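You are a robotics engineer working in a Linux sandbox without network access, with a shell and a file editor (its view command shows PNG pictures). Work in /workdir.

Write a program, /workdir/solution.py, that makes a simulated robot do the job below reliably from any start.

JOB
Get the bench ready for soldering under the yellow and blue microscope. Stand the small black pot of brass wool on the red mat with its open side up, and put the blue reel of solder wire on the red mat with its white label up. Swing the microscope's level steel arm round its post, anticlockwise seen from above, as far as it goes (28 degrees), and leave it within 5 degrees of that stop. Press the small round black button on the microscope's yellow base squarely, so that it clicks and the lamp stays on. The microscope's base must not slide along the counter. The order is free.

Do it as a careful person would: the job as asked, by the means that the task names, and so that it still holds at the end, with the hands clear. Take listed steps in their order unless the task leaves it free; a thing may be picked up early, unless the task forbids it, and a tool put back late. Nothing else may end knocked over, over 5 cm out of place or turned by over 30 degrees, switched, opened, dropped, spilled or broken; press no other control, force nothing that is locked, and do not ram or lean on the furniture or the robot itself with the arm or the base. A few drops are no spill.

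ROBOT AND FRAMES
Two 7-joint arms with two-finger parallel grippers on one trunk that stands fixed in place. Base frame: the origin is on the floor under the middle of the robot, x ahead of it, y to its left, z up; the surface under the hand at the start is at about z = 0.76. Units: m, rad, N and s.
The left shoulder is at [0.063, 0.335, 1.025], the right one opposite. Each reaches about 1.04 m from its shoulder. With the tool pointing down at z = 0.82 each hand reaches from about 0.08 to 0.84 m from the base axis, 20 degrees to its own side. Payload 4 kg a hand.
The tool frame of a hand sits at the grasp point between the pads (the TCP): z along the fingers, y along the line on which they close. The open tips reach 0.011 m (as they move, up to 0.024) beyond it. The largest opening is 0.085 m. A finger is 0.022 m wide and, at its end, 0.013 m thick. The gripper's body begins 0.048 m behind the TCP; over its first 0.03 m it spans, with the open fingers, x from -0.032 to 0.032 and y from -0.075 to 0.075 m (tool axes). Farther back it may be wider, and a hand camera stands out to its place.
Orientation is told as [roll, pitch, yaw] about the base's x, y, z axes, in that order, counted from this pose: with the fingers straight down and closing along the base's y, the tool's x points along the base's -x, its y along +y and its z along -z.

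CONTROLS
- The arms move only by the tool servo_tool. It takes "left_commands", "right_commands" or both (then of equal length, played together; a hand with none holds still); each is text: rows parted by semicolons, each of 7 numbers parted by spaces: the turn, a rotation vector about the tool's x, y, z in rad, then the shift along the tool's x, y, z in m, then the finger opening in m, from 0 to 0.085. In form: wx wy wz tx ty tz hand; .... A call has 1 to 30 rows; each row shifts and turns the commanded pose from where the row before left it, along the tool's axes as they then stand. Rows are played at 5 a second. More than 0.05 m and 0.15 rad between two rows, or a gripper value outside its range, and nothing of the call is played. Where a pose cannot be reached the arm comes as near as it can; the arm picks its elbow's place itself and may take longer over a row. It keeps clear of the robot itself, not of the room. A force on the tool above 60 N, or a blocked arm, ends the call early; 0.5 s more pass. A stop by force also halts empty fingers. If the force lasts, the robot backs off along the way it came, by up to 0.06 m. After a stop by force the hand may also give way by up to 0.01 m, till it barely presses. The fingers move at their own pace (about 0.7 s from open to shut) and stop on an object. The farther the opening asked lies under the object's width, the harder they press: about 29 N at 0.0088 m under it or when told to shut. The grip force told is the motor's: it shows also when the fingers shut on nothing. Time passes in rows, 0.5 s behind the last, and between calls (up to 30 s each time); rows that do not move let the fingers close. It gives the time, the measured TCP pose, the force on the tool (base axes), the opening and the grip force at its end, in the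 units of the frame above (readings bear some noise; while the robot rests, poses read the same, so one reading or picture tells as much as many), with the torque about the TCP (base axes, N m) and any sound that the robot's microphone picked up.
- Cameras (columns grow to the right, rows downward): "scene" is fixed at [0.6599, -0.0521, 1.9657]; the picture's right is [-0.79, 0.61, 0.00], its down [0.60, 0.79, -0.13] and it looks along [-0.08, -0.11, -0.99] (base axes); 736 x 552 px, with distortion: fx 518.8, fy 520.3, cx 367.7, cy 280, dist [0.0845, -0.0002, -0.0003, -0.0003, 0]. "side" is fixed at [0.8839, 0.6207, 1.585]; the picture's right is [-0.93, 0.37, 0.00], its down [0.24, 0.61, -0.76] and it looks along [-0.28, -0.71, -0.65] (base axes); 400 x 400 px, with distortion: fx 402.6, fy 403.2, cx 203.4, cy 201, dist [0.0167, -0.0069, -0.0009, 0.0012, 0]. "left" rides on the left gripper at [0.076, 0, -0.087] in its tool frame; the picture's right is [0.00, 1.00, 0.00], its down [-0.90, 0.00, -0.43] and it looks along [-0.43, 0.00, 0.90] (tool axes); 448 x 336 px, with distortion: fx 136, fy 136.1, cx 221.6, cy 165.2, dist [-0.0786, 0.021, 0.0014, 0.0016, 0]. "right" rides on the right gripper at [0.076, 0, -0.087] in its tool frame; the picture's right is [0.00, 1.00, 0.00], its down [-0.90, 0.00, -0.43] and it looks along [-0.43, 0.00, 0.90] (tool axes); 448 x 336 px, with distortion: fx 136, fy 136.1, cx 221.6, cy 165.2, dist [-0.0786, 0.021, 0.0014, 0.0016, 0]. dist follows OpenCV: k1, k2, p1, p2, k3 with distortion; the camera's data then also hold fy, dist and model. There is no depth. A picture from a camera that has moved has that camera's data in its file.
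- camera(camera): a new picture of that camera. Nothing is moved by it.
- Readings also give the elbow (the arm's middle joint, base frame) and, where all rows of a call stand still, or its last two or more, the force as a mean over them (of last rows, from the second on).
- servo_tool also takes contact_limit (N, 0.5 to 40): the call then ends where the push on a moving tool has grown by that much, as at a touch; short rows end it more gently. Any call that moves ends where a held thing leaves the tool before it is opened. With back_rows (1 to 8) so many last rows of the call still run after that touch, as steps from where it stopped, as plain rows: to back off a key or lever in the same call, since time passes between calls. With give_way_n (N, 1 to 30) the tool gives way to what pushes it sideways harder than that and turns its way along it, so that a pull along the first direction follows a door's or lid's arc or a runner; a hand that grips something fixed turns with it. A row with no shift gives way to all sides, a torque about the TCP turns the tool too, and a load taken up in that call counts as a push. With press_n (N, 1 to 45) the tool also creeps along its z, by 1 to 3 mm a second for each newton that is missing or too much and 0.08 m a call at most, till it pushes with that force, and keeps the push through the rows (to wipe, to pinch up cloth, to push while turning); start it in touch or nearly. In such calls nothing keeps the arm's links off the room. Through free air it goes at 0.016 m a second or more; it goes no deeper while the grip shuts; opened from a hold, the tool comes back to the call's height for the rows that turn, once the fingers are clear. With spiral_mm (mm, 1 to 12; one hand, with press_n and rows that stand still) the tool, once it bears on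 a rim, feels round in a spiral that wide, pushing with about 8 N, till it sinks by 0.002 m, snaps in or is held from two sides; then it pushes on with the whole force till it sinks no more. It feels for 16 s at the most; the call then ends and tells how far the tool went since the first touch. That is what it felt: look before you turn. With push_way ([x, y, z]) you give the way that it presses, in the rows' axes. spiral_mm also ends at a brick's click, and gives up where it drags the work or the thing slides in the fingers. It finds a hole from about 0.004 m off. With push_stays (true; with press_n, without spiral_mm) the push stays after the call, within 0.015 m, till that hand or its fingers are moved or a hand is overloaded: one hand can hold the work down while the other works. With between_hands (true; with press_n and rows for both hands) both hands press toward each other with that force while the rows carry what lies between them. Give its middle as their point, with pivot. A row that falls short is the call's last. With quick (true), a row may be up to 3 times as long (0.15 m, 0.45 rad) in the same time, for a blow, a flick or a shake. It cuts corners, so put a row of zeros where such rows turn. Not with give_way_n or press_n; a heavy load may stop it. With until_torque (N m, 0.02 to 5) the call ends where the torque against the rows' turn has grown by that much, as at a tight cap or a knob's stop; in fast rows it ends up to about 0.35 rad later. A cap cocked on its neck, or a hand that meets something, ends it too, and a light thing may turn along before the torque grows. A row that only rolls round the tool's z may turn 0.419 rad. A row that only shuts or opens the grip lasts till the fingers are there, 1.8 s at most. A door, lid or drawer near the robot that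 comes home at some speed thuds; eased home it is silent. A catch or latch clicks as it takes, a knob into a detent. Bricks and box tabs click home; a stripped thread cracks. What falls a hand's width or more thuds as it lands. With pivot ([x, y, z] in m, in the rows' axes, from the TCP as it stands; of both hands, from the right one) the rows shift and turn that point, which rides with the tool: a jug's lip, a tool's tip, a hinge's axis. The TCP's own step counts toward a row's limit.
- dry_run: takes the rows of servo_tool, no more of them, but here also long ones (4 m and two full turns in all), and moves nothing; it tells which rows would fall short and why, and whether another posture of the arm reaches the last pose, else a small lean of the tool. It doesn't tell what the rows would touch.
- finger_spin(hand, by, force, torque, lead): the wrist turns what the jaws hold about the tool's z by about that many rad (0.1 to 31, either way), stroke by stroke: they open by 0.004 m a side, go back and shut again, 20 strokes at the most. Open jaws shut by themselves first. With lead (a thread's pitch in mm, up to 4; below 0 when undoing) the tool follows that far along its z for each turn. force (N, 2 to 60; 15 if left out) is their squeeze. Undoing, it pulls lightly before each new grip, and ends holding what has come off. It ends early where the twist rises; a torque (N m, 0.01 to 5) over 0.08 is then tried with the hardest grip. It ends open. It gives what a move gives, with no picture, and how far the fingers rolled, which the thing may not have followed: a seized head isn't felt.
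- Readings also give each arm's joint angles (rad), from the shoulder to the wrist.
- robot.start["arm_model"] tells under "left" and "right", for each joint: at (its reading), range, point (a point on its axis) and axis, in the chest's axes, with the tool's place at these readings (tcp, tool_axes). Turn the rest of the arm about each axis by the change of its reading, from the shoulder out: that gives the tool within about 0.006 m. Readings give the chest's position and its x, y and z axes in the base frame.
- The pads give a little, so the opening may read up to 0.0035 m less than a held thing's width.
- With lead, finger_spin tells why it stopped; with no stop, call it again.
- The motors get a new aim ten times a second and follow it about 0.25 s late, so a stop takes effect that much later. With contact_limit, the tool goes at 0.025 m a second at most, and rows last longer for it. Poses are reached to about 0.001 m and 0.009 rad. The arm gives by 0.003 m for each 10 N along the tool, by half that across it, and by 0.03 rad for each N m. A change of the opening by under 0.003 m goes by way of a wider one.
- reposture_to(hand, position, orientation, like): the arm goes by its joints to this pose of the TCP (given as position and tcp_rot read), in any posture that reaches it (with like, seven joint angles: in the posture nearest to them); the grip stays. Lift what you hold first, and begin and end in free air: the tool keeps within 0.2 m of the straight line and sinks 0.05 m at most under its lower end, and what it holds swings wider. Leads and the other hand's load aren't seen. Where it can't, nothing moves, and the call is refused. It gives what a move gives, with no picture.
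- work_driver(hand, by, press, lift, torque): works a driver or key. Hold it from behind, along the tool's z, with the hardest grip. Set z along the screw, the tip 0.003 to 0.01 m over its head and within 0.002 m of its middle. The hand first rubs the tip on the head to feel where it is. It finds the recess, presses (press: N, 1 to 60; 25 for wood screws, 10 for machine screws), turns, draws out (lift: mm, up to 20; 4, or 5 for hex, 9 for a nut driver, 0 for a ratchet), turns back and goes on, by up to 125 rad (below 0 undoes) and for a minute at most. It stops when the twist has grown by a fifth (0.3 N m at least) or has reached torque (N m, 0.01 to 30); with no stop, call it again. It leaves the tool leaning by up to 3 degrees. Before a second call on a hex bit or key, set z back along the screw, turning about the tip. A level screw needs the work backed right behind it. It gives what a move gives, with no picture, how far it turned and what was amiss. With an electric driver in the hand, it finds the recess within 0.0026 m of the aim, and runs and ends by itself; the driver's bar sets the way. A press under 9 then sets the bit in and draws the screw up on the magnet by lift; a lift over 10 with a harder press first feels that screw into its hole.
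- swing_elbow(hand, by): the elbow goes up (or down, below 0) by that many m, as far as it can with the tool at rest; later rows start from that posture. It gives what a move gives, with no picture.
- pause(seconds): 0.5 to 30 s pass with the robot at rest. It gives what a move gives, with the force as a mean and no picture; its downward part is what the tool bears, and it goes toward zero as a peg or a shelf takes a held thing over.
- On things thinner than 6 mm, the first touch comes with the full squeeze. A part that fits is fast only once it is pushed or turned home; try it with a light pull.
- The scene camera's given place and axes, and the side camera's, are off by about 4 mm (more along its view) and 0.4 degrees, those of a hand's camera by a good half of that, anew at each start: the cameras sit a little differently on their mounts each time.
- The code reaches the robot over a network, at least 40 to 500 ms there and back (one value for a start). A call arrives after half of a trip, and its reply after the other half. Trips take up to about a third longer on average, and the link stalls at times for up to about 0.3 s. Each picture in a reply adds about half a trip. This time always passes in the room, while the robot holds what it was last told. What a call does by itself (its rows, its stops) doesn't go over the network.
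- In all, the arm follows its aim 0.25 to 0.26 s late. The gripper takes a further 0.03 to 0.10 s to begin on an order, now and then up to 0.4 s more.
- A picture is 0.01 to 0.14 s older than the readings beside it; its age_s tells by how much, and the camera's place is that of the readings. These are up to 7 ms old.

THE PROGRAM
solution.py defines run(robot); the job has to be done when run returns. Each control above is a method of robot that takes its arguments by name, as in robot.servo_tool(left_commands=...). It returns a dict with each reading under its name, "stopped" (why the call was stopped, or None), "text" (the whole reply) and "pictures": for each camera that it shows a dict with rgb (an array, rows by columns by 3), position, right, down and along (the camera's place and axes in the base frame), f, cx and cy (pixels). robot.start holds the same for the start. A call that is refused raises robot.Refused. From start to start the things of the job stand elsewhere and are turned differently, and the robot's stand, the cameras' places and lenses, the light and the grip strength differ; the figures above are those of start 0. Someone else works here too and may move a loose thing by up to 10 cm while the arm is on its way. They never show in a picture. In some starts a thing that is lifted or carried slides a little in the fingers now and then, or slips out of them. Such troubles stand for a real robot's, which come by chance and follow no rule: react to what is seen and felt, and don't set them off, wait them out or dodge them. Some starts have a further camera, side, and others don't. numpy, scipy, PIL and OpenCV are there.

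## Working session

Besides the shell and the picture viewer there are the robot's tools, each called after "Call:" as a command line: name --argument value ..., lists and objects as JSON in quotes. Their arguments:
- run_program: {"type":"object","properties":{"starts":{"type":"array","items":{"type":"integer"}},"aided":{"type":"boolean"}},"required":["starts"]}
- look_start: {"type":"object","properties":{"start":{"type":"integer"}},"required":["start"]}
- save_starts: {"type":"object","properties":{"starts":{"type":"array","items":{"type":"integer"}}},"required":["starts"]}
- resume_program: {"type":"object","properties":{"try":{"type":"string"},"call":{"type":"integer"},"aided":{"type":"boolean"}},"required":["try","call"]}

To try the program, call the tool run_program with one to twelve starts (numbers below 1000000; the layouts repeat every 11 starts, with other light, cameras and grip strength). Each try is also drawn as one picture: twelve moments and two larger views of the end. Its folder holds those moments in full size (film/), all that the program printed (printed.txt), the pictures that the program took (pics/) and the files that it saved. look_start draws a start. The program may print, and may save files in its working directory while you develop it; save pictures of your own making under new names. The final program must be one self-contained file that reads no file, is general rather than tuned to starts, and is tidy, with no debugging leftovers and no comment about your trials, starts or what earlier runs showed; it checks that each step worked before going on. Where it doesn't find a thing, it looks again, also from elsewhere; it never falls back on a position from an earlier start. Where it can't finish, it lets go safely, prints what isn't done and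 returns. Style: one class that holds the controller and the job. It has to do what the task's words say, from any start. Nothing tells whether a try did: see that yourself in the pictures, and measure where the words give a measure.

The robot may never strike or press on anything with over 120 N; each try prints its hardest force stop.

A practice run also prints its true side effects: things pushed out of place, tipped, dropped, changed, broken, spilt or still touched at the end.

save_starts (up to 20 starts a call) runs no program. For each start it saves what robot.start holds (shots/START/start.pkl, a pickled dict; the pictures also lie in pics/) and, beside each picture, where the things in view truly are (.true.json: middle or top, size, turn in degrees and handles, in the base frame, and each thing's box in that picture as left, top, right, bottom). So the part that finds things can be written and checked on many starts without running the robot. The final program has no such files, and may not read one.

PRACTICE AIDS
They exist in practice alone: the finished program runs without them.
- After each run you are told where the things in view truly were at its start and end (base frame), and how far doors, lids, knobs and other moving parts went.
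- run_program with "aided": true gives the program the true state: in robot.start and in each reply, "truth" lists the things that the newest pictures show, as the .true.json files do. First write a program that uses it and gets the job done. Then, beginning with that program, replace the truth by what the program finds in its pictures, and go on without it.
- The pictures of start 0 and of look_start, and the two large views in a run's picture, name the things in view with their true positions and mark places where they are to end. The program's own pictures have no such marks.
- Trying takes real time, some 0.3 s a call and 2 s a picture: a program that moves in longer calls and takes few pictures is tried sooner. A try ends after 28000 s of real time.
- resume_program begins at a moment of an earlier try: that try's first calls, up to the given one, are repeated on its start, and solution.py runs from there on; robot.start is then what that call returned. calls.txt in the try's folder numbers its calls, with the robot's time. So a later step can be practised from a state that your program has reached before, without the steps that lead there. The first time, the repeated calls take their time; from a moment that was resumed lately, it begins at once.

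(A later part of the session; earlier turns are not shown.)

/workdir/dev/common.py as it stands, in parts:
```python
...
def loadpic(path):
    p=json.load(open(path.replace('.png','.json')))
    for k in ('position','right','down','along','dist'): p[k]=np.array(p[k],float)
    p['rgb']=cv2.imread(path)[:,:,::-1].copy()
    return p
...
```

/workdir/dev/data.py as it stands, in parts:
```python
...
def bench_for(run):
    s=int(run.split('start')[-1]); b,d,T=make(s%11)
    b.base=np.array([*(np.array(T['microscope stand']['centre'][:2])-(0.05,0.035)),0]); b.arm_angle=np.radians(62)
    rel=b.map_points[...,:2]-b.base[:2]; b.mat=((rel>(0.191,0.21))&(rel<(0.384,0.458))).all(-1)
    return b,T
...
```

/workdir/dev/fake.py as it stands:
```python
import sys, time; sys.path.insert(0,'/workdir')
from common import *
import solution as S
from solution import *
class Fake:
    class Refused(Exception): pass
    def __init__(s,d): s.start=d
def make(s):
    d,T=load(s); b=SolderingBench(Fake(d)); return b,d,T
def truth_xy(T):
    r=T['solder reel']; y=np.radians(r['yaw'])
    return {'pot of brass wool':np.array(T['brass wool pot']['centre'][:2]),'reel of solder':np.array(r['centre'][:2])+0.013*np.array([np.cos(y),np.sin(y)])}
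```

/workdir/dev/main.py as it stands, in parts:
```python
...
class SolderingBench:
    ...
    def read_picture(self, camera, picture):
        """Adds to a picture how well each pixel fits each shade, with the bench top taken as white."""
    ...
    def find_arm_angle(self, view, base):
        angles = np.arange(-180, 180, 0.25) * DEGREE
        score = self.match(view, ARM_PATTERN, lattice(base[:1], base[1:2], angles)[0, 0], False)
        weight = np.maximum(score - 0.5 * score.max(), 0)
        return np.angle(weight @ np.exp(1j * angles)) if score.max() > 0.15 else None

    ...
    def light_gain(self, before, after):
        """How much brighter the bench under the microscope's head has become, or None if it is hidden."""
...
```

Call:
run_program --starts '[0,7]' --aided true

```text
start 0: the program ran to its end; ended at 886 s after 431 calls; force stops 0; side effects: board brush was pushed out of place; picture: runs/016_start0/film.png
truly, at the start (base frame, m): brass wool pot middle [0.432, -0.174, 0.774], turned 128.0 degrees; red silicone mat middle [0.887, 0.064, 0.764], turned 90.0 degrees; solder reel middle [0.261, -0.11, 0.771], turned 28.0 degrees; microscope arm middle [0.724, -0.173, 1.021], turned to 0.0 degrees (shut 0.0, open 28.0); microscope lamp key middle [0.59, -0.175, 0.783], slid to -0.0 (shut 0.0, open 0.002); microscope stand middle [0.65, -0.235, 0.93], turned 90.0 degrees; stock bottle cap middle [0.52, -0.485, 0.894], turned 90.0 degrees; brass wool middle [0.432, -0.174, 0.779], slid to -0.0 (shut 0.0, open 0.011); white parts tray middle [0.535, 0.09, 0.766], turned 90.0 degrees; blue precision screwdriver middle [0.565, -0.025, 0.763], turned 178.0 degrees; holder's sprung jaw middle [0.635, 0.089, 0.776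], slid to 0.0027 (shut 0.0, open 0.036); gold precision screwdriver middle [0.565, -0.047, 0.763], turned -180.0 degrees; navy donor board middle [0.635, 0.061, 0.769], turned 90.0 degrees; green scrap tray middle [0.535, 0.2, 0.766], turned 90.0 degrees; alcohol stock bottle middle [0.52, -0.485, 0.829], turned 90.0 degrees; board holder middle [0.635, 0.08, 0.769], turned 90.0 degrees
truly, at the end (base frame, m): brass wool pot middle [0.897, -0.025, 0.779], turned -110.0 degrees; red silicone mat middle [0.887, 0.064, 0.764], turned 90.0 degrees; solder reel middle [0.841, -0.129, 0.771], turned 163.0 degrees; microscope arm middle [0.674, -0.132, 1.021], turned to 23.7 degrees (shut 0.0, open 28.0); microscope lamp key middle [0.59, -0.175, 0.783], slid to -0.0 (shut 0.0, open 0.002); microscope stand middle [0.65, -0.235, 0.93], turned 90.0 degrees; stock bottle cap middle [0.52, -0.485, 0.894], turned 90.0 degrees
truly, parts that move: microscope arm turns from 0 (shut) to 28 (open) degrees: 0 at the start, 0 to 28 on the way, 23.7 at the end; microscope lamp key slides from 0 (shut) to 2 (open) mm: -0 at the start, -0 to 1.2 on the way, -0 at the end; brass wool slides from 0 (shut) to 11 (open) mm: -0 at the start, -0 to -0 on the way, -0 at the end; holder's sprung jaw slides from 0 (shut) to 36 (open) mm: 2.7 at the start, 2.7 to 2.7 on the way, 2.7 at the end; focus knob turns from 0 (shut) to 300 (open) degrees: -0 at the start, -0 to -0 on the way, -0 at the end; meter dial turns from 0 (shut) to 90 (open) degrees: 0 at the start, 0 to 0 on the way, 0 at the end; microscope head slides from 0 (shut) to 40 (open) mm: -0 at the start, -0 to -0 on the way, -0 at the end; steel tweezers arm turns from 0 (shut) to 6 (open) degrees: 0 at the start, 0 to 0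 on the way, 0 at the end
 wool right [ 0.571  -0.1002] [0.2946 0.2479] [(4.2, 0.37, -0.27, -60), (4.21, 0.37, -0.17, -60), (4.22, 0.37, -0.27, -70)]
    score pot of brass wool right 0.74 [ 0.5713 -0.1005] 566.0
  from above right [ 0.57133265 -0.10051108] shift [-0.197 -0.168] turn by 0
  grip 0.0501 28.7
  rearranged None
  down True [0.3745, -0.2688, 0.7902] [0.2, -0.1, 0.5]
    score pot of brass wool right 0.96 [ 0.3747 -0.2691] 596.4
    score reel of solder scene 0.27 [0.9088 0.218 ] 607.1
plans pot of brass wool right [ 0.3747 -0.2691] [0.2946 0.2479] [(2.46, 0.37, -0.27, -60), (2.47, 0.37, -0.27, -70), (2.53, 0.37, -0.27, -80)]
    score pot of brass wool right 0.77 [ 0.3738 -0.2689] 637.5
  seen pot of brass wool [ 0.3737856  -0.26892636] [ 0.3747141  -0.26913292 -1.04642925]
    score pot of brass wool right 0.89 [ 0.3732 -0.2679] 643.6
  grip 0.0509 28.8
DROP pot of brass wool [0.079 0.19  0.132] 655.0
  carried dropped 0.085 [0.6765, -0.0812, 0.8211]
    score pot of brass wool right 0.57 [ 0.6838 -0.0833] 662.1
  left at [ 0.68375304 -0.08325433]
    score reel of solder scene 0.27 [0.9088 0.218 ] 688.1
plans pot of brass wool right [ 0.6838 -0.0833] [0.2946 0.2479] [(3.46, 0.37, -0.27, -60), (3.47, 0.37, -0.17, -60), (3.48, 0.37, -0.27, -70)]
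    score pot of brass wool right 0.69 [ 0.6828 -0.0841] 732.9
  seen pot of brass wool [ 0.68282347 -0.08410657] [ 0.68375304 -0.08325433 -0.26093358]
    score pot of brass wool right 0.67 [ 0.6816 -0.0836] 739.1
  grip 0.0511 28.5
DROP pot of brass wool [0.192 0.21  0.435] 749.3
  carried dropped 0.0851 [0.7945, -0.0607, 0.8282]
    score pot of brass wool right 0.36 [ 0.796 -0.045] 757.5
  align [-0.005  -0.0029  0.    ] 0.84 139 120
  left at [ 0.79600348 -0.04496507]
    score reel of solder scene 0.68 [ 0.8314 -0.1253] 782.6
plans pot of brass wool right [ 0.796 -0.045] [0.2906 0.2459] [(3.59, 0.37, -0.27, -60), (3.6, 0.37, -0.17, -60), (3.61, 0.37, -0.27, -70)]
    score pot of brass wool right 0.43 [ 0.793  -0.0456] 826.1
  seen pot of brass wool [ 0.79300348 -0.04558988] [ 0.79600348 -0.04496507  0.17539095]
    score pot of brass wool right 0.56 [ 0.792  -0.0451] 831.0
  grip 0.0503 28.3
  carried None 0.0503 [0.8872, -0.0279, 0.8051]
  down True [0.8883, -0.0281, 0.7888] [0.5, 0.0, 1.6]
    score pot of brass wool right 0.57 [ 0.8954 -0.0264] 859.2
  align [-0.0002  0.0022  0.    ] 0.73 398 507
  left at [ 0.89544228 -0.02637031]
  merit pot of brass wool 0.007000000000000003 0.009
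Done: putting the pot on the mat.

start 7: the program ran to its end; ended at 1784 s after 817 calls; force stops 0; side effects: none; picture: runs/016_start7/film.png
truly, at the start (base frame, m): brass wool pot middle [0.258, -0.169, 0.774], turned 109.0 degrees; red silicone mat middle [0.887, 0.164, 0.764], turned 90.0 degrees; solder reel middle [0.365, -0.144, 0.771], turned -60.0 degrees; microscope arm middle [0.723, -0.073, 1.021], turned to 0.0 degrees (shut 0.0, open 28.0); microscope lamp key middle [0.59, -0.075, 0.783], slid to -0.0 (shut 0.0, open 0.002); microscope stand middle [0.65, -0.135, 0.93], turned 90.0 degrees; stock bottle cap middle [0.52, -0.385, 0.894], turned 90.0 degrees; brass wool middle [0.258, -0.169, 0.779], slid to -0.0 (shut 0.0, open 0.011)
truly, at the end (base frame, m): brass wool pot middle [0.642, 0.001, 0.774], turned 118.0 degrees; red silicone mat middle [0.887, 0.164, 0.764], turned 90.0 degrees; solder reel middle [0.716, 0.001, 0.771], turned 137.0 degrees; microscope arm middle [0.686, -0.039, 1.021], turned to 18.6 degrees (shut 0.0, open 28.0); microscope lamp key middle [0.59, -0.075, 0.783], slid to -0.0 (shut 0.0, open 0.002); microscope stand middle [0.65, -0.135, 0.93], turned 90.0 degrees; stock bottle cap middle [0.52, -0.385, 0.894], turned 90.0 degrees
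truly, parts that move: microscope arm turns from 0 (shut) to 28 (open) degrees: 0 at the start, 0 to 28 on the way, 18.6 at the end; microscope lamp key slides from 0 (shut) to 2 (open) mm: -0 at the start, -0 to 1.2 on the way, -0 at the end; brass wool slides from 0 (shut) to 11 (open) mm: -0 at the start, -0 to -0 on the way, -0 at the end; meter dial turns from 0 (shut) to 90 (open) degrees: 0 at the start, 0 to 0 on the way, 0 at the end; focus knob turns from 0 (shut) to 300 (open) degrees: -0 at the start, -0 to -0 on the way, -0 at the end; microscope head slides from 0 (shut) to 40 (open) mm: -0 at the start, -0 to -0 on the way, -0 at the end; holder's sprung jaw slides from 0 (shut) to 36 (open) mm: 2.7 at the start, 2.7 to 2.7 on the way, 2.7 at the end; iron heat dial turns from 0 (shut) to 200 (open) degrees: 0 at the start, 0 to 0 on the way, 0 at the end
04]
plans pot of brass wool right [6.416e-01 6.000e-04] [0.2914 0.2459] [(4.53, 0.37, -0.27, -60), (4.55, 0.37, -0.27, -70), (4.56, 0.32, -0.18, -65)]
    score pot of brass wool right 0.52 [0.642  0.0012] 1543.0
  seen pot of brass wool [0.64203821 0.00119995] [ 6.41588176e-01  5.81827506e-04 -5.22732965e-01]
  touched 0.0123
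  no grip None
    score pot of brass wool right 0.54 [0.6422 0.0014] 1552.8
  seen pot of brass wool [0.64224183 0.00140413] [ 0.64203821  0.00119995 -0.52273297]
  touched 0.0123
  no grip None
    score pot of brass wool right 0.53 [0.6425 0.0012] 1562.5
  seen pot of brass wool [0.64248559 0.00122016] [ 0.64224183  0.00140413 -0.52273297]
  touched 0.0123
  no grip None
    score pot of brass wool right 0.59 [0.6423 0.001 ] 1574.9
  left at [0.64225566 0.000973  ]
plans pot of brass wool right [0.6423 0.001 ] [0.2914 0.2459] [(4.51, 0.37, -0.27, -60), (4.53, 0.37, -0.27, -70), (4.54, 0.32, -0.18, -65)]
    score pot of brass wool right 0.6 [0.6419 0.0008] 1635.5
  seen pot of brass wool [0.64191799 0.00077465] [ 0.64225566  0.000973   -0.34820004]
  touched 0.0122
  no grip None
    score pot of brass wool right 0.59 [6.412e-01 4.000e-04] 1645.1
  seen pot of brass wool [6.41248640e-01 4.08620846e-04] [ 0.64191799  0.00077465 -0.34820004]
  touched 0.0122
  no grip None
    score pot of brass wool right 0.6 [6.424e-01 4.000e-04] 1654.7
  seen pot of brass wool [6.42363327e-01 4.08620846e-04] [ 6.41248640e-01  4.08620846e-04 -3.48200040e-01]
  touched 0.0124
  no grip None
    score pot of brass wool right 0.6 [6.417e-01 6.000e-04] 1667.4
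  left at [6.41696128e-01 6.00780965e-04]
plans pot of brass wool right [6.417e-01 6.000e-04] [0.2914 0.2459] [(4.55, 0.37, -0.27, -60), (4.57, 0.37, -0.27, -70), (4.58, 0.32, -0.18, -65)]
    score pot of brass wool right 0.54 [0.6418 0.001 ] 1731.2
  seen pot of brass wool [0.64183494 0.00101664] [ 6.41696128e-01  6.00780965e-04 -5.22732965e-01]
  touched 0.0124
  no grip None
    score pot of brass wool right 0.55 [0.6413 0.0011] 1740.9
  seen pot of brass wool [0.64131189 0.00107173] [ 0.64183494  0.00101664 -0.52273297]
  touched 0.0123
  no grip None
    score pot of brass wool right 0.55 [0.6415 0.0007] 1750.5
  seen pot of brass wool [0.64151981 0.00066899] [ 0.64131189  0.00107173 -0.52273297]
  touched 0.0124
  no grip None
    score pot of brass wool right 0.62 [0.6425 0.0011] 1763.4
  left at [0.6424777  0.00110078]
NOT done: putting the pot on the mat: it could not be carried there.
```

```bash
cd /workdir; grep -v "^    score\|label" runs/016_start0/printed.txt | cut -c1-190 | sed -n 8,60p; echo; echo ======; grep -v "label" runs/016_start7/printed.txt | grep -v "    score .* right" | cut -c1-190 | sed -n 10,120p
```

```text
  arm angle 61.752315292410906 149.3
  arm angle 61.74780861595778 154.2
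short [66.28266855 67.48266855 66.15153554 61.74780862  4.40372693]
Done: swinging the microscope's arm.
  from above right [ 0.27234728 -0.1053691 ] shift [0. 0.] turn by 0
plans reel of solder right [ 0.2723 -0.1054] [0.2886 0.2479] [(4.05, 0.27, -0.11, -80), (4.37, 0.35, -0.28, -60), (4.4, 0.27, -0.11, -70)]
  from above right [ 0.27208384 -0.10557044] shift [ 0.082 -0.179] turn by 54
  grip 0.0471 28.6
  rearranged None
  down True [0.3526, -0.2851, 0.7886] [-0.7, 0.7, -0.2]
plans reel of solder right [ 0.3532 -0.2842] [0.2886 0.2479] [(2.51, 0.35, -0.28, -65), (2.67, 0.35, -0.28, -55), (3.24, 0.35, -0.28, -50)]
  seen reel of solder [ 0.35196591 -0.28455   ] [ 0.3531509  -0.28420736 -1.13446401]
  grip 0.0475 28.6
DROP reel of solder [-0.025  0.176 -0.52 ] 302.5
  carried dropped 0.0851 [0.5702, -0.0918, 0.8168]
  left at [ 0.57917602 -0.09941742]
plans reel of solder right [ 0.5792 -0.0994] [0.2886 0.2479] [(4.02, 0.58, -0.1, -50), (4.22, 0.35, -0.28, -60), (4.28, 0.58, -0.1, -40)]
  seen reel of solder [ 0.57587818 -0.09957654] [ 0.57917602 -0.09941742 -0.87179882]
  grip 0.0471 28.4
DROP reel of solder [ 0.076  0.165 -0.194] 386.2
  carried dropped 0.0855 [0.6716, -0.1028, 0.8185]
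  left at None
NOT done: putting the reel on the mat: neither arm can safely reach a place to look from.
plans pot of brass wool right [ 0.4357 -0.1744] [0.2946 0.2479] [(2.33, 0.44, -0.17, -40), (2.35, 0.44, -0.17, -50), (2.37, 0.44, -0.17, -55)]
  seen pot of brass wool [ 0.42984899 -0.17381988] [ 0.43566291 -0.17439324 -0.69727368]
  grip 0.0512 28.9
DROP pot of brass wool [-0.033  0.171 -0.145] 512.3
  carried dropped 0.0854 [0.5633, -0.0998, 0.8196]
  left at [ 0.57097218 -0.10022328]
plans pot of brass wool right [ 0.571  -0.1002] [0.2946 0.2479] [(4.2, 0.37, -0.27, -60), (4.21, 0.37, -0.17, -60), (4.22, 0.37, -0.27, -70)]
  from above right [ 0.57133265 -0.10051108] shift [-0.197 -0.168] turn by 0
  grip 0.0501 28.7
  rearranged None
  down True [0.3745, -0.2688, 0.7902] [0.2, -0.1, 0.5]
plans pot of brass wool right [ 0.3747 -0.2691] [0.2946 0.2479] [(2.46, 0.37, -0.27, -60), (2.47, 0.37, -0.27, -70), (2.53, 0.37, -0.27, -80)]
  seen pot of brass wool [ 0.3737856  -0.26892636] [ 0.3747141  -0.26913292 -1.04642925]
  grip 0.0509 28.8
DROP pot of brass wool [0.079 0.19  0.132] 655.0
  carried dropped 0.085 [0.6765, -0.0812, 0.8211]
  left at [ 0.68375304 -0.08325433]
plans pot of brass wool right [ 0.6838 -0.0833] [0.2946 0.2479] [(3.46, 0.37, -0.27, -60), (3.47, 0.37, -0.17, -60), (3.48, 0.37, -0.27, -70)]
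  seen pot of brass wool [ 0.68282347 -0.08410657] [ 0.68375304 -0.08325433 -0.26093358]
  grip 0.0511 28.5
DROP pot of brass wool [0.192 0.21  0.435] 749.3
  carried dropped 0.0851 [0.7945, -0.0607, 0.8282]
  align [-0.005  -0.0029  0.    ] 0.84 139 120
  left at [ 0.79600348 -0.04496507]
plans pot of brass wool right [ 0.796 -0.045] [0.2906 0.2459] [(3.59, 0.37, -0.27, -60), (3.6, 0.37, -0.17, -60), (3.61, 0.37, -0.27, -70)]
  seen pot of brass wool [ 0.79300348 -0.04558988] [ 0.79600348 -0.04496507  0.17539095]
  grip 0.0503 28.3
  carried None 0.0503 [0.8872, -0.0279, 0.8051]
  down True [0.8883, -0.0281, 0.7888] [0.5, 0.0, 1.6]
  align [-0.0002  0.0022  0.    ] 0.73 398 507

======
short [66.44966174 65.84966174 65.56480464 61.20888922  4.35591543]
Done: swinging the microscope's arm.
    score pot of brass wool scene 0.68 [ 0.2545 -0.1732] 152.4
    score reel of solder scene 0.89 [ 0.3678 -0.1585] 152.4
  from above right [ 0.37182192 -0.1556838 ] shift [0. 0.] turn by 0
plans reel of solder right [ 0.3718 -0.1557] [0.2874 0.2439] [(3.06, 0.37, -0.16, 95), (3.14, 0.37, -0.16, -60), (3.16, 0.37, -0.16, -70)]
  from above right [ 0.37182192 -0.15477413] shift [0. 0.] turn by -62
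  grip 0.0477 37.5
  rearranged None
  down True [0.3713, -0.1542, 0.7887] [0.3, -0.3, 0.7]
plans reel of solder right [ 0.3719 -0.1554] [0.2874 0.2439] [(2.06, 0.37, -0.16, 95), (2.47, 0.37, -0.16, 85), (3.11, 0.37, -0.16, -65)]
  seen reel of solder [ 0.37192164 -0.15440322] [ 0.37192164 -0.15540322  1.65806279]
  grip 0.0478 38.0
DROP reel of solder [-0.027  0.191  0.922] 287.1
  carried dropped 0.0854 [0.5672, 0.0126, 0.8184]
  left at None
    score reel of solder scene 0.77 [ 0.5701 -0.0149] 321.2
plans reel of solder right [ 0.5701 -0.0149] [0.2874 0.2439] [(3.78, 0.32, -0.36, -110), (3.86, 0.37, -0.27, -95), (3.88, 0.32, -0.36, -115)]
  from above right [ 0.57433511 -0.01446198] shift [-0.248 -0.341] turn by 154
  grip 0.0475 37.5
  rearranged None
  down True [0.327, -0.3561, 0.7886] [0.0, -0.5, 0.6]
plans reel of solder right [ 0.3262 -0.357 ] [0.2874 0.2439] [(2.06, 0.33, -0.36, -110), (2.16, 0.33, -0.36, -115), (2.39, 0.33, -0.36, -100)]
  seen reel of solder [ 0.32620776 -0.35724313] [ 0.32620776 -0.35699521 -1.91899637]
  grip 0.0473 38.0
DROP reel of solder [0.086 0.177 0.17 ] 456.5
  carried dropped 0.0848 [0.6774, 0.0053, 0.8189]
  left at None
    score reel of solder scene 0.78 [0.6976 0.0106] 491.9
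plans reel of solder right [0.6976 0.0106] [0.2874 0.2439] [(3.75, 0.32, -0.36, -110), (3.83, 0.37, -0.27, -95), (3.85, 0.32, -0.36, -115)]
  seen reel of solder [0.70574647 0.00719004] [ 0.69761103  0.01060853 -0.34820004]
  touched 0.0142
  no grip None
  seen reel of solder [0.70471816 0.00734999] [ 0.70574647  0.00719004 -0.34820004]
  touched 0.0145
  no grip None
  seen reel of solder [0.70571215 0.00734999] [ 0.70471816  0.00734999 -0.34820004]
  touched 0.0143
  no grip None
  left at None
    score reel of solder scene 0.78 [0.6976 0.0106] 574.5
plans reel of solder right [0.6976 0.0106] [0.2874 0.2439] [(3.75, 0.32, -0.36, -110), (3.83, 0.37, -0.27, -95), (3.85, 0.32, -0.36, -115)]
  seen reel of solder [0.7058236  0.00705343] [ 0.69761068  0.01061623 -0.34820004]
  touched 0.0143
  no grip None
  seen reel of solder [0.70481167 0.00690199] [ 0.7058236   0.00705343 -0.34820004]
  touched 0.0142
  no grip None
  seen reel of solder [0.70568543 0.00726018] [ 0.70481167  0.00690199 -0.34820004]
  touched 0.0146
  no grip None
  left at None
    score reel of solder scene 0.78 [0.6976 0.0106] 654.7
plans reel of solder right [0.6976 0.0106] [0.2874 0.2439] [(3.75, 0.32, -0.36, -110), (3.83, 0.37, -0.27, -95), (3.85, 0.32, -0.36, -115)]
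  seen reel of solder [0.70626152 0.00705423] [ 0.69759705  0.01062971 -0.34820004]
  touched 0.0143
  no grip None
  seen reel of solder [0.70506706 0.00744317] [ 0.70626152  0.00705423 -0.34820004]
  touched 0.0143
  no grip None
  seen reel of solder [0.70598619 0.00765145] [ 0.70506706  0.00744317 -0.34820004]
  touched 0.014
  no grip None
  left at None
    score reel of solder scene 0.78 [0.6976 0.0106] 733.3
plans reel of solder right [0.6976 0.0106] [0.2874 0.2439] [(3.75, 0.32, -0.36, -110), (3.83, 0.37, -0.27, -95), (3.85, 0.32, -0.36, -115)]
  seen reel of solder [0.70579563 0.00742404] [ 0.69760379  0.01061003 -0.34820004]
  touched 0.0142
  no grip None
  seen reel of solder [0.70465325 0.00713644] [ 0.70579563  0.00742404 -0.34820004]
  touched 0.0141
  no grip None
  seen reel of solder [0.70572013 0.00716789] [ 0.70465325  0.00713644 -0.34820004]
  touched 0.0144
  no grip None
  left at None
    score reel of solder scene 0.78 [0.6976 0.0106] 815.2
plans reel of solder right [0.6976 0.0106] [0.2874 0.2439] [(3.75, 0.32, -0.36, -110), (3.83, 0.37, -0.27, -95), (3.85, 0.32, -0.36, -115)]
  seen reel of solder [0.70629939 0.0073569 ] [ 0.6975964   0.01062222 -0.34820004]
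  touched 0.014
  no grip None
  seen reel of solder [0.70552466 0.00722528] [ 0.70629939  0.0073569  -0.34820004]
  touched 0.0142
  no grip None
  seen reel of solder [0.70570011 0.00734708] [ 0.70552466  0.00722528 -0.34820004]
  touched 0.0141
  no grip None
  left at None
    score reel of solder scene 0.78 [0.6976 0.0106] 892.9
NOT done: putting the reel on the mat: it could not be carried there.
plans pot of brass wool right [ 0.2545 -0.1732] [0.2914 0.2459] [(3.88, 0.25, -0.17, -80), (3.94, 0.25, -0.17, 120), (4.03, 0.25, -0.17, 115)]
  seen pot of brass wool [ 0.2596063  -0.17069018] [ 0.25449995 -0.17317951  2.09429759]
  grip 0.051 38.0
DROP pot of brass wool [-0.032  0.191  0.867] 954.9
  carried dropped 0.0851 [0.5627, 0.0138, 0.821]
  left at [0.56399723 0.00475678]
plans pot of brass wool right [0.564  0.0048] [0.2914 0.2459] [(4.78, 0.56, 0.0, -35), (4.88, 0.56, 0.0, -30), (4.97, 0.37, -0.27, -60)]
  seen pot of brass wool [0.56356116 0.00225879] [ 0.56399723  0.00475678 -0.60999943]
  grip 0.0517 38.4
DROP pot of brass wool [0.086 0.191 0.431] 1041.7
  carried dropped 0.0847 [0.6762, 0.0175, 0.8202]
  left at [0.65721405 0.02754926]
plans pot of brass wool right [0.6572 0.0275] [0.2914 0.2459] [(4.61, 0.37, -0.27, -60), (4.62, 0.37, -0.27, -70), (4.64, 0.32, -0.18, -65)]
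  seen pot of brass wool [0.64283261 0.00218944] [ 0.65721405  0.02754926 -0.17442763]
  left at [0.64195501 0.00188679]
plans pot of brass wool right [0.642  0.0019] [0.2914 0.2459] [(4.48, 0.37, -0.27, -60), (4.5, 0.37, -0.27, -70), (4.51, 0.32, -0.18, -65)]
  seen pot of brass wool [6.41692953e-01 2.05202817e-04] [ 0.64195501  0.00188679 -0.34820004]
  touched 0.0123
  no grip None
  seen pot of brass wool [0.64208836 0.0007132 ] [ 6.41692953e-01  2.05202817e-04 -3.48200040e-01]
  touched 0.0126
```

View /workdir/runs/016_start0/film.png

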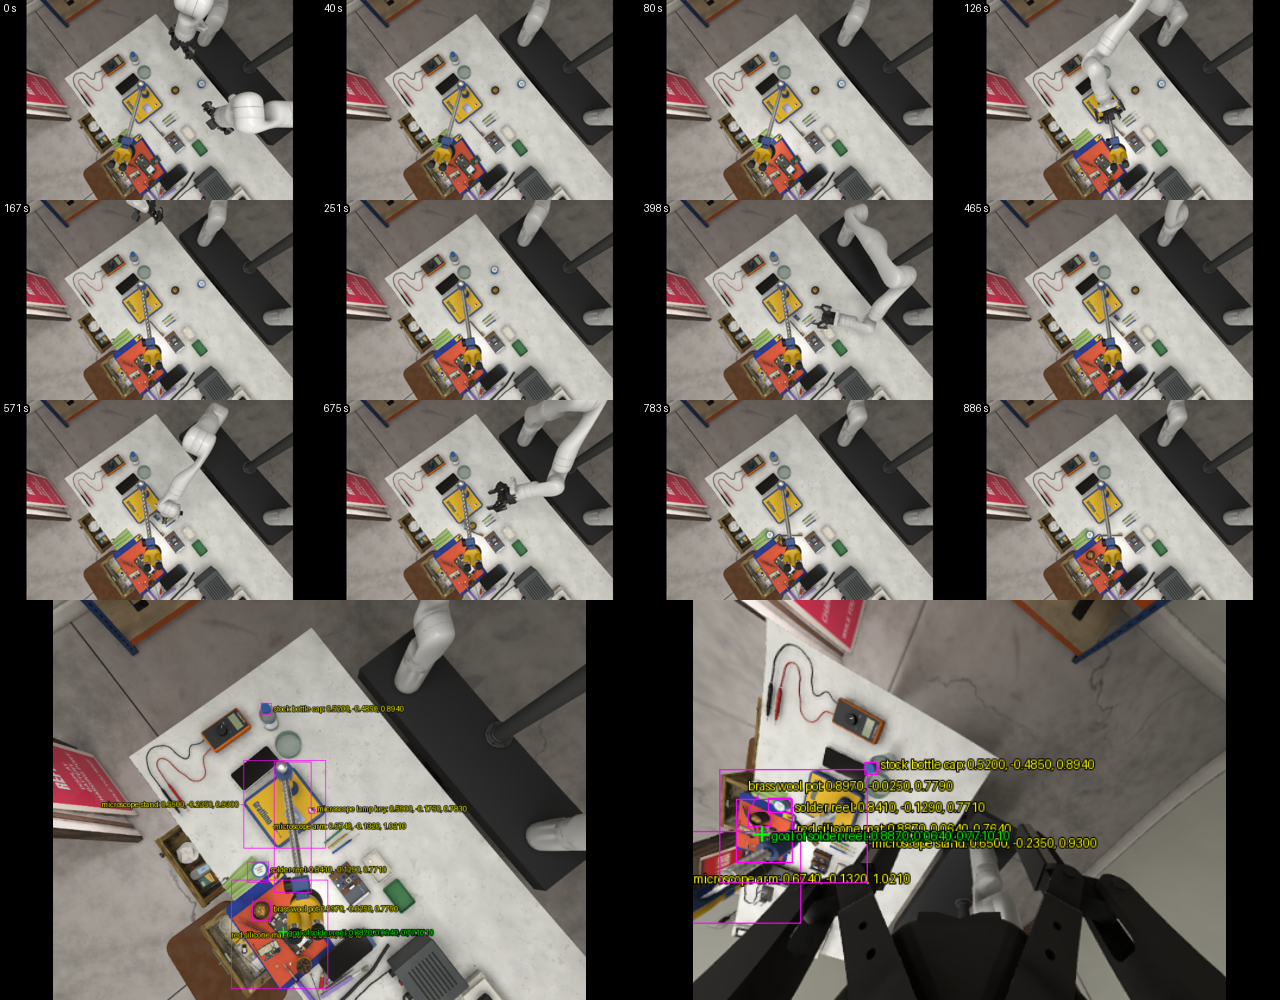

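```bash
cd /workdir/dev; cat pics.py; python - <<'EOF'
from data import *
for run in ['/workdir/runs/016_start0','/workdir/runs/016_start7']:
    calls=[l.split() for l in open(f'{run}/calls.txt')]
    cams=[float(c[1]) for c in calls if c[3]=='camera']
    files=[f for f in sorted(glob.glob(f'{run}/pics/*.png')) if not os.path.basename(f).startswith('000')]
    b,T=bench_for(run); print(len(cams),len(files))
    out=[]
    for t,f in zip(cams,files):
        n=os.path.basename(f)[:-4]
        if 'scene' in f and t>140: out.append(f'{n}@{t:.0f}:{np.degrees(b.find_arm_angle(b.read_picture("scene",loadpic(f)),b.base)):.1f}')
        elif 250<t<680 and run.endswith('0') or run.endswith('7') and (280<t<330 or 450<t<530): out.append(f'{n}@{t:.0f}')
    print(*out)
EOF
```

```text
import sys
from common import *
run=sys.argv[1]; cols=int(sys.argv[2]); sc=float(sys.argv[3]); ims=[]
names=sys.argv[4:]
if len(names)==1 and not names[0][0].isdigit(): names=[os.path.basename(f)[:-4] for f in sorted(glob.glob(glob.glob(f'/workdir/runs/{run}*')[0]+f'/pics/*_{names[0]}.png'))]
for n in names:
    f=glob.glob(f'/workdir/runs/{run}*/pics/{n}*.png')[0]
    im=cv2.resize(cv2.imread(f)[:,:,::-1],None,fx=sc,fy=sc,interpolation=cv2.INTER_CUBIC).copy()
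    cv2.putText(im,os.path.basename(f)[:-4],(4,16),0,0.55,(255,255,0),2); ims.append(im)
save('a.png',mosaic(ims,cols))
65 65
107_scene@144:60.7 109_scene@149:60.2 111_scene@154:60.2 112_scene@155:60.2 113_scene@156:60.2 130_scene@187:60.2 163_scene@251:60.2 177_right@284 181_right@290 185_right@295 191_right@305 195_right@310 209_scene@337:60.2 221_right@371 226_right@377 230_right@382 234_right@389 238_right@394 248_scene@410:60.2 249_side@412 254_right@419 263_left@435 276_right@459 280_scene@465:60.2 293_right@498 297_right@504 301_right@509 305_right@515 310_right@519 321_scene@542:60.2 329_right@566 339_right@590 345_right@596 352_scene@607:60.2 364_right@638 369_right@644 373_right@648 377_right@658 381_right@662 393_scene@688:60.2 432_scene@783:60.2 478_scene@886:60.2
111 111
095_scene@142:61.7 097_scene@147:61.3 099_scene@153:61.3 100_scene@153:61.3 101_scene@155:61.3 116_scene@182:61.3 146_scene@234:61.3 169_right@281 173_right@290 178_right@295 190_scene@321:61.2 226_scene@403:61.2 251_right@459 255_right@464 266_scene@492:61.2 277_right@528 307_scene@575:60.5 347_scene@655:60.0 386_scene@733:59.5 427_scene@815:59.0 466_scene@893:58.5 467_scene@895:58.5 510_scene@990:58.5 548_scene@1070:58.5 573_scene@1127:58.5 616_scene@1220:58.1 658_scene@1311:57.7 700_scene@1404:57.5 742_scene@1498:57.1 786_scene@1596:56.8 830_scene@1688:56.3 874_scene@1784:56.1
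```

```bash
cd /workdir/dev; python pics.py 016_start0 3 1.1 230_right 234_right 238_right 377_right 381_right 254_right; cp ../view/a.png ../view/b.png; python pics.py 016_start7 3 1.1 173_right 178_right 251_right 255_right 277_right 282_right
```

```text
Traceback (most recent call last):
  File "/workdir/dev/pics.py", line 7, in <module>
    f=glob.glob(f'/workdir/runs/{run}*/pics/{n}*.png')[0]
      ~~~~~~~~~~~~~~~~~~~~~~~~~~~~~~~~~~~~~~~~~~~~~~~~^^^
IndexError: list index out of range
```

View /workdir/view/b.png

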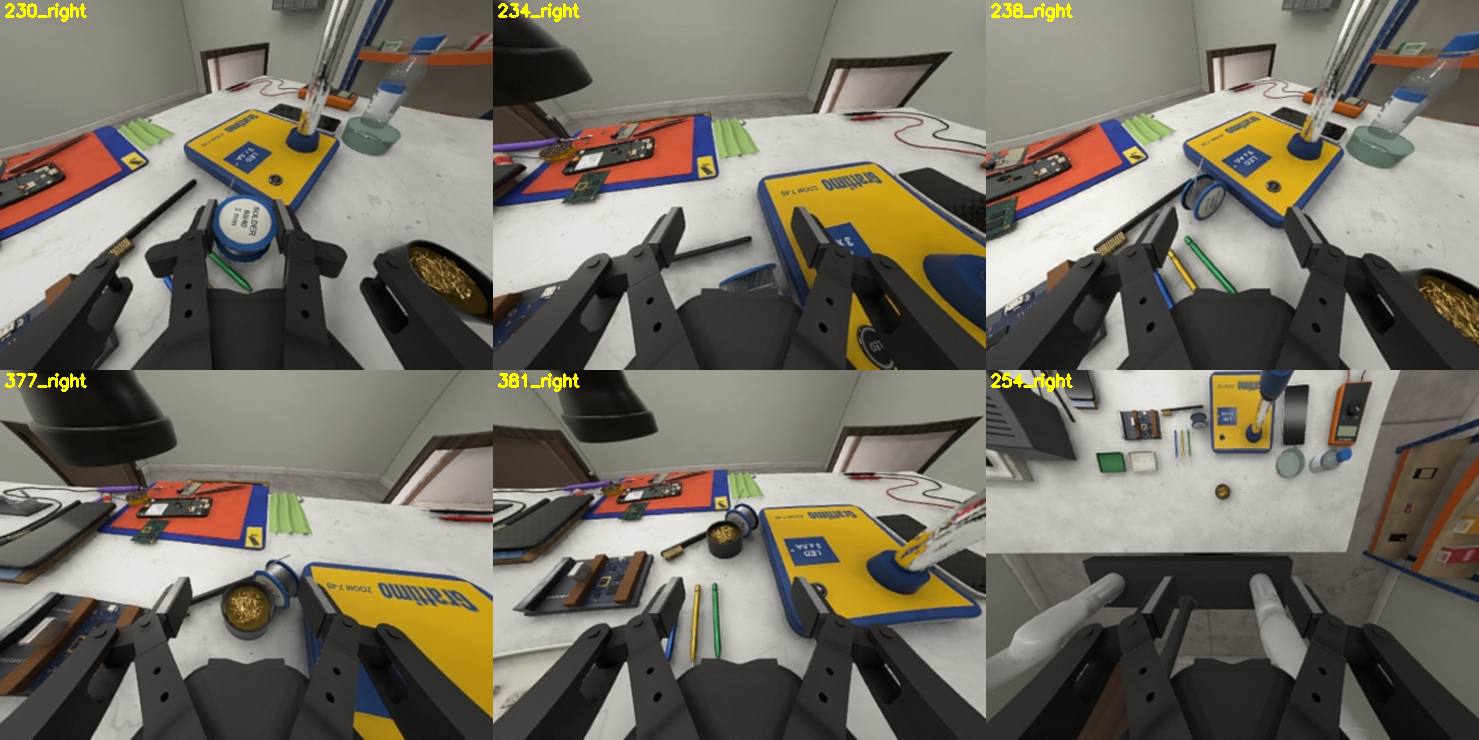

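```bash
cd /workdir/dev; python pics.py 016_start7 3 1.1 173_right 178_right 251_right 255_right 277_right 266_scene; grep -B2 -A1 "left at None" ../runs/016_start7/printed.txt | head -20 | cut -c1-150
```

```text
  carried dropped 0.0854 [0.5672, 0.0126, 0.8184]
    score reel of solder right 0.44 [ 0.5733 -0.0127] 294.6
  left at None
    score reel of solder scene 0.77 [ 0.5701 -0.0149] 321.2
--
  carried dropped 0.0848 [0.6774, 0.0053, 0.8189]
    score reel of solder right 0.39 [0.7093 0.0101] 464.2
  left at None
    score reel of solder scene 0.78 [0.6976 0.0106] 491.9
--
  no grip None
    score reel of solder right 0.46 [0.7067 0.0077] 560.2
  left at None
    score reel of solder scene 0.78 [0.6976 0.0106] 574.5
--
  no grip None
    score reel of solder right 0.45 [0.7066 0.0071] 640.3
  left at None
    score reel of solder scene 0.78 [0.6976 0.0106] 654.7
--
```

View /workdir/view/a.png

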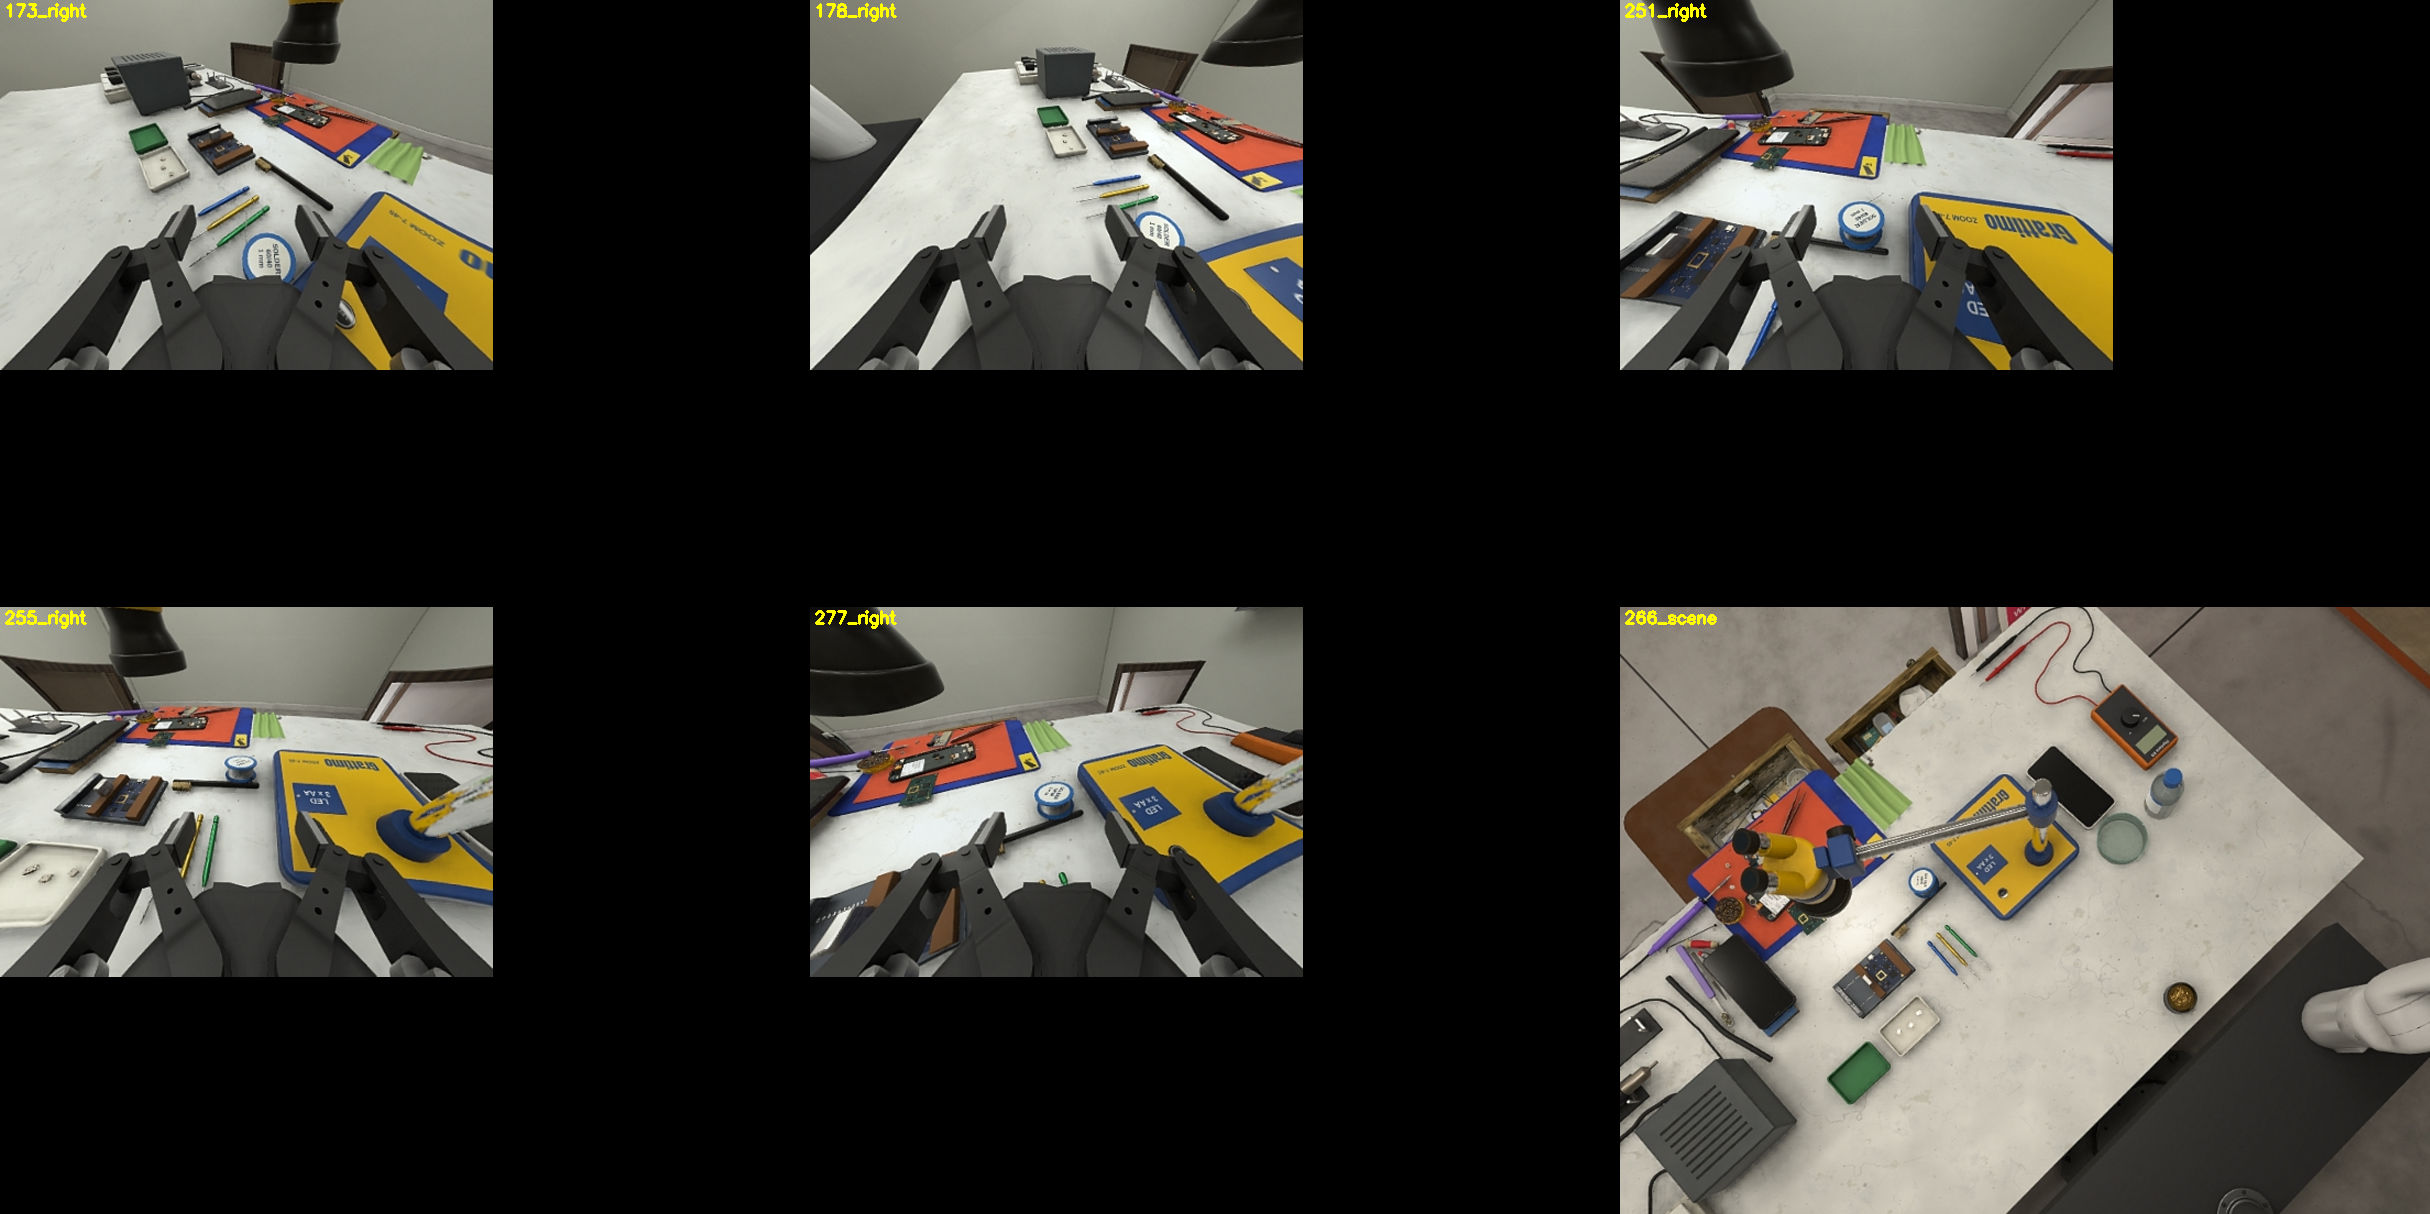

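```bash
cd /workdir/dev; grep -B1 "left at None" ../runs/016_start0/printed.txt | head; grep "score reel" ../runs/016_start0/printed.txt | sed -n 12,24p;  python - <<'EOF'
from data import *
# lamp check: dark picture against the last picture, and against a picture taken after the swing
for run in sorted(glob.glob('/workdir/runs/01[1-6]_start*')):
    F=sorted(glob.glob(run+'/pics/*_scene.png'))
    if len(F)<8: continue
    b,T=bench_for(run); b.arm_angle=np.radians(38); dark=b.read_picture('scene',loadpic(F[2])); lit=b.read_picture('scene',loadpic(F[3])); g0=b.light_gain(dark,lit)
    b.arm_angle=np.radians(61.8); last=b.read_picture('scene',loadpic(F[-1]))
    print(run[-12:],g0,b.light_gain(dark,last),b.light_gain(lit,last))
EOF
```

```text
    score reel of solder right 0.25 [ 0.6857 -0.1236] 394.4
  left at None
    score reel of solder side 0.25 [0.7731 0.0596] 409.7
    score reel of solder right 0.19 [ 0.5382 -0.2281] 419.4
    score reel of solder left 0.21 [ 0.701 -0.12 ] 434.9
    score reel of solder right 0.25 [ 0.647  -0.2013] 459.1
    score reel of solder scene 0.27 [0.9089 0.2181] 464.7
    score reel of solder scene 0.27 [0.9088 0.218 ] 541.7
    score reel of solder scene 0.27 [0.9088 0.218 ] 607.1
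    score reel of solder scene 0.27 [0.9088 0.218 ] 688.1
    score reel of solder scene 0.68 [ 0.8314 -0.1253] 782.6
s/011_start1 1.2444354 1.1058553 0.98605573
s/011_start2 1.2498009 1.1489668 1.112703
s/011_start3 1.250271 1.0250701 0.91629225
s/011_start4 1.2540932 1.1204963 1.1070161
s/013_start2 1.2612783 1.1492405 1.1158136
s/013_start5 1.315144 1.1399937 1.0389513
s/013_start6 1.351983 1.1774865 1.136398
s/013_start7 1.4056652 1.1926328 1.1446401
/014_start10 1.2360711 1.0994595 1.0023581
s/014_start6 1.3516984 1.1758435 1.1376144
s/014_start8 1.2447662 1.0841324 0.9493896
s/014_start9 1.237648 1.1124783 1.0209745
/015_start22 1.3384095 1.1723065 1.0815006
/015_start23 1.3067182 1.0916334 1.0125928
/015_start24 1.2072171 1.1184319 0.96571976
/015_start25 1.1868362 1.0299717 0.92377514
s/016_start0 1.2498642 1.1210066 1.1091278
s/016_start7 1.4020914 1.2202501 1.1481596
```

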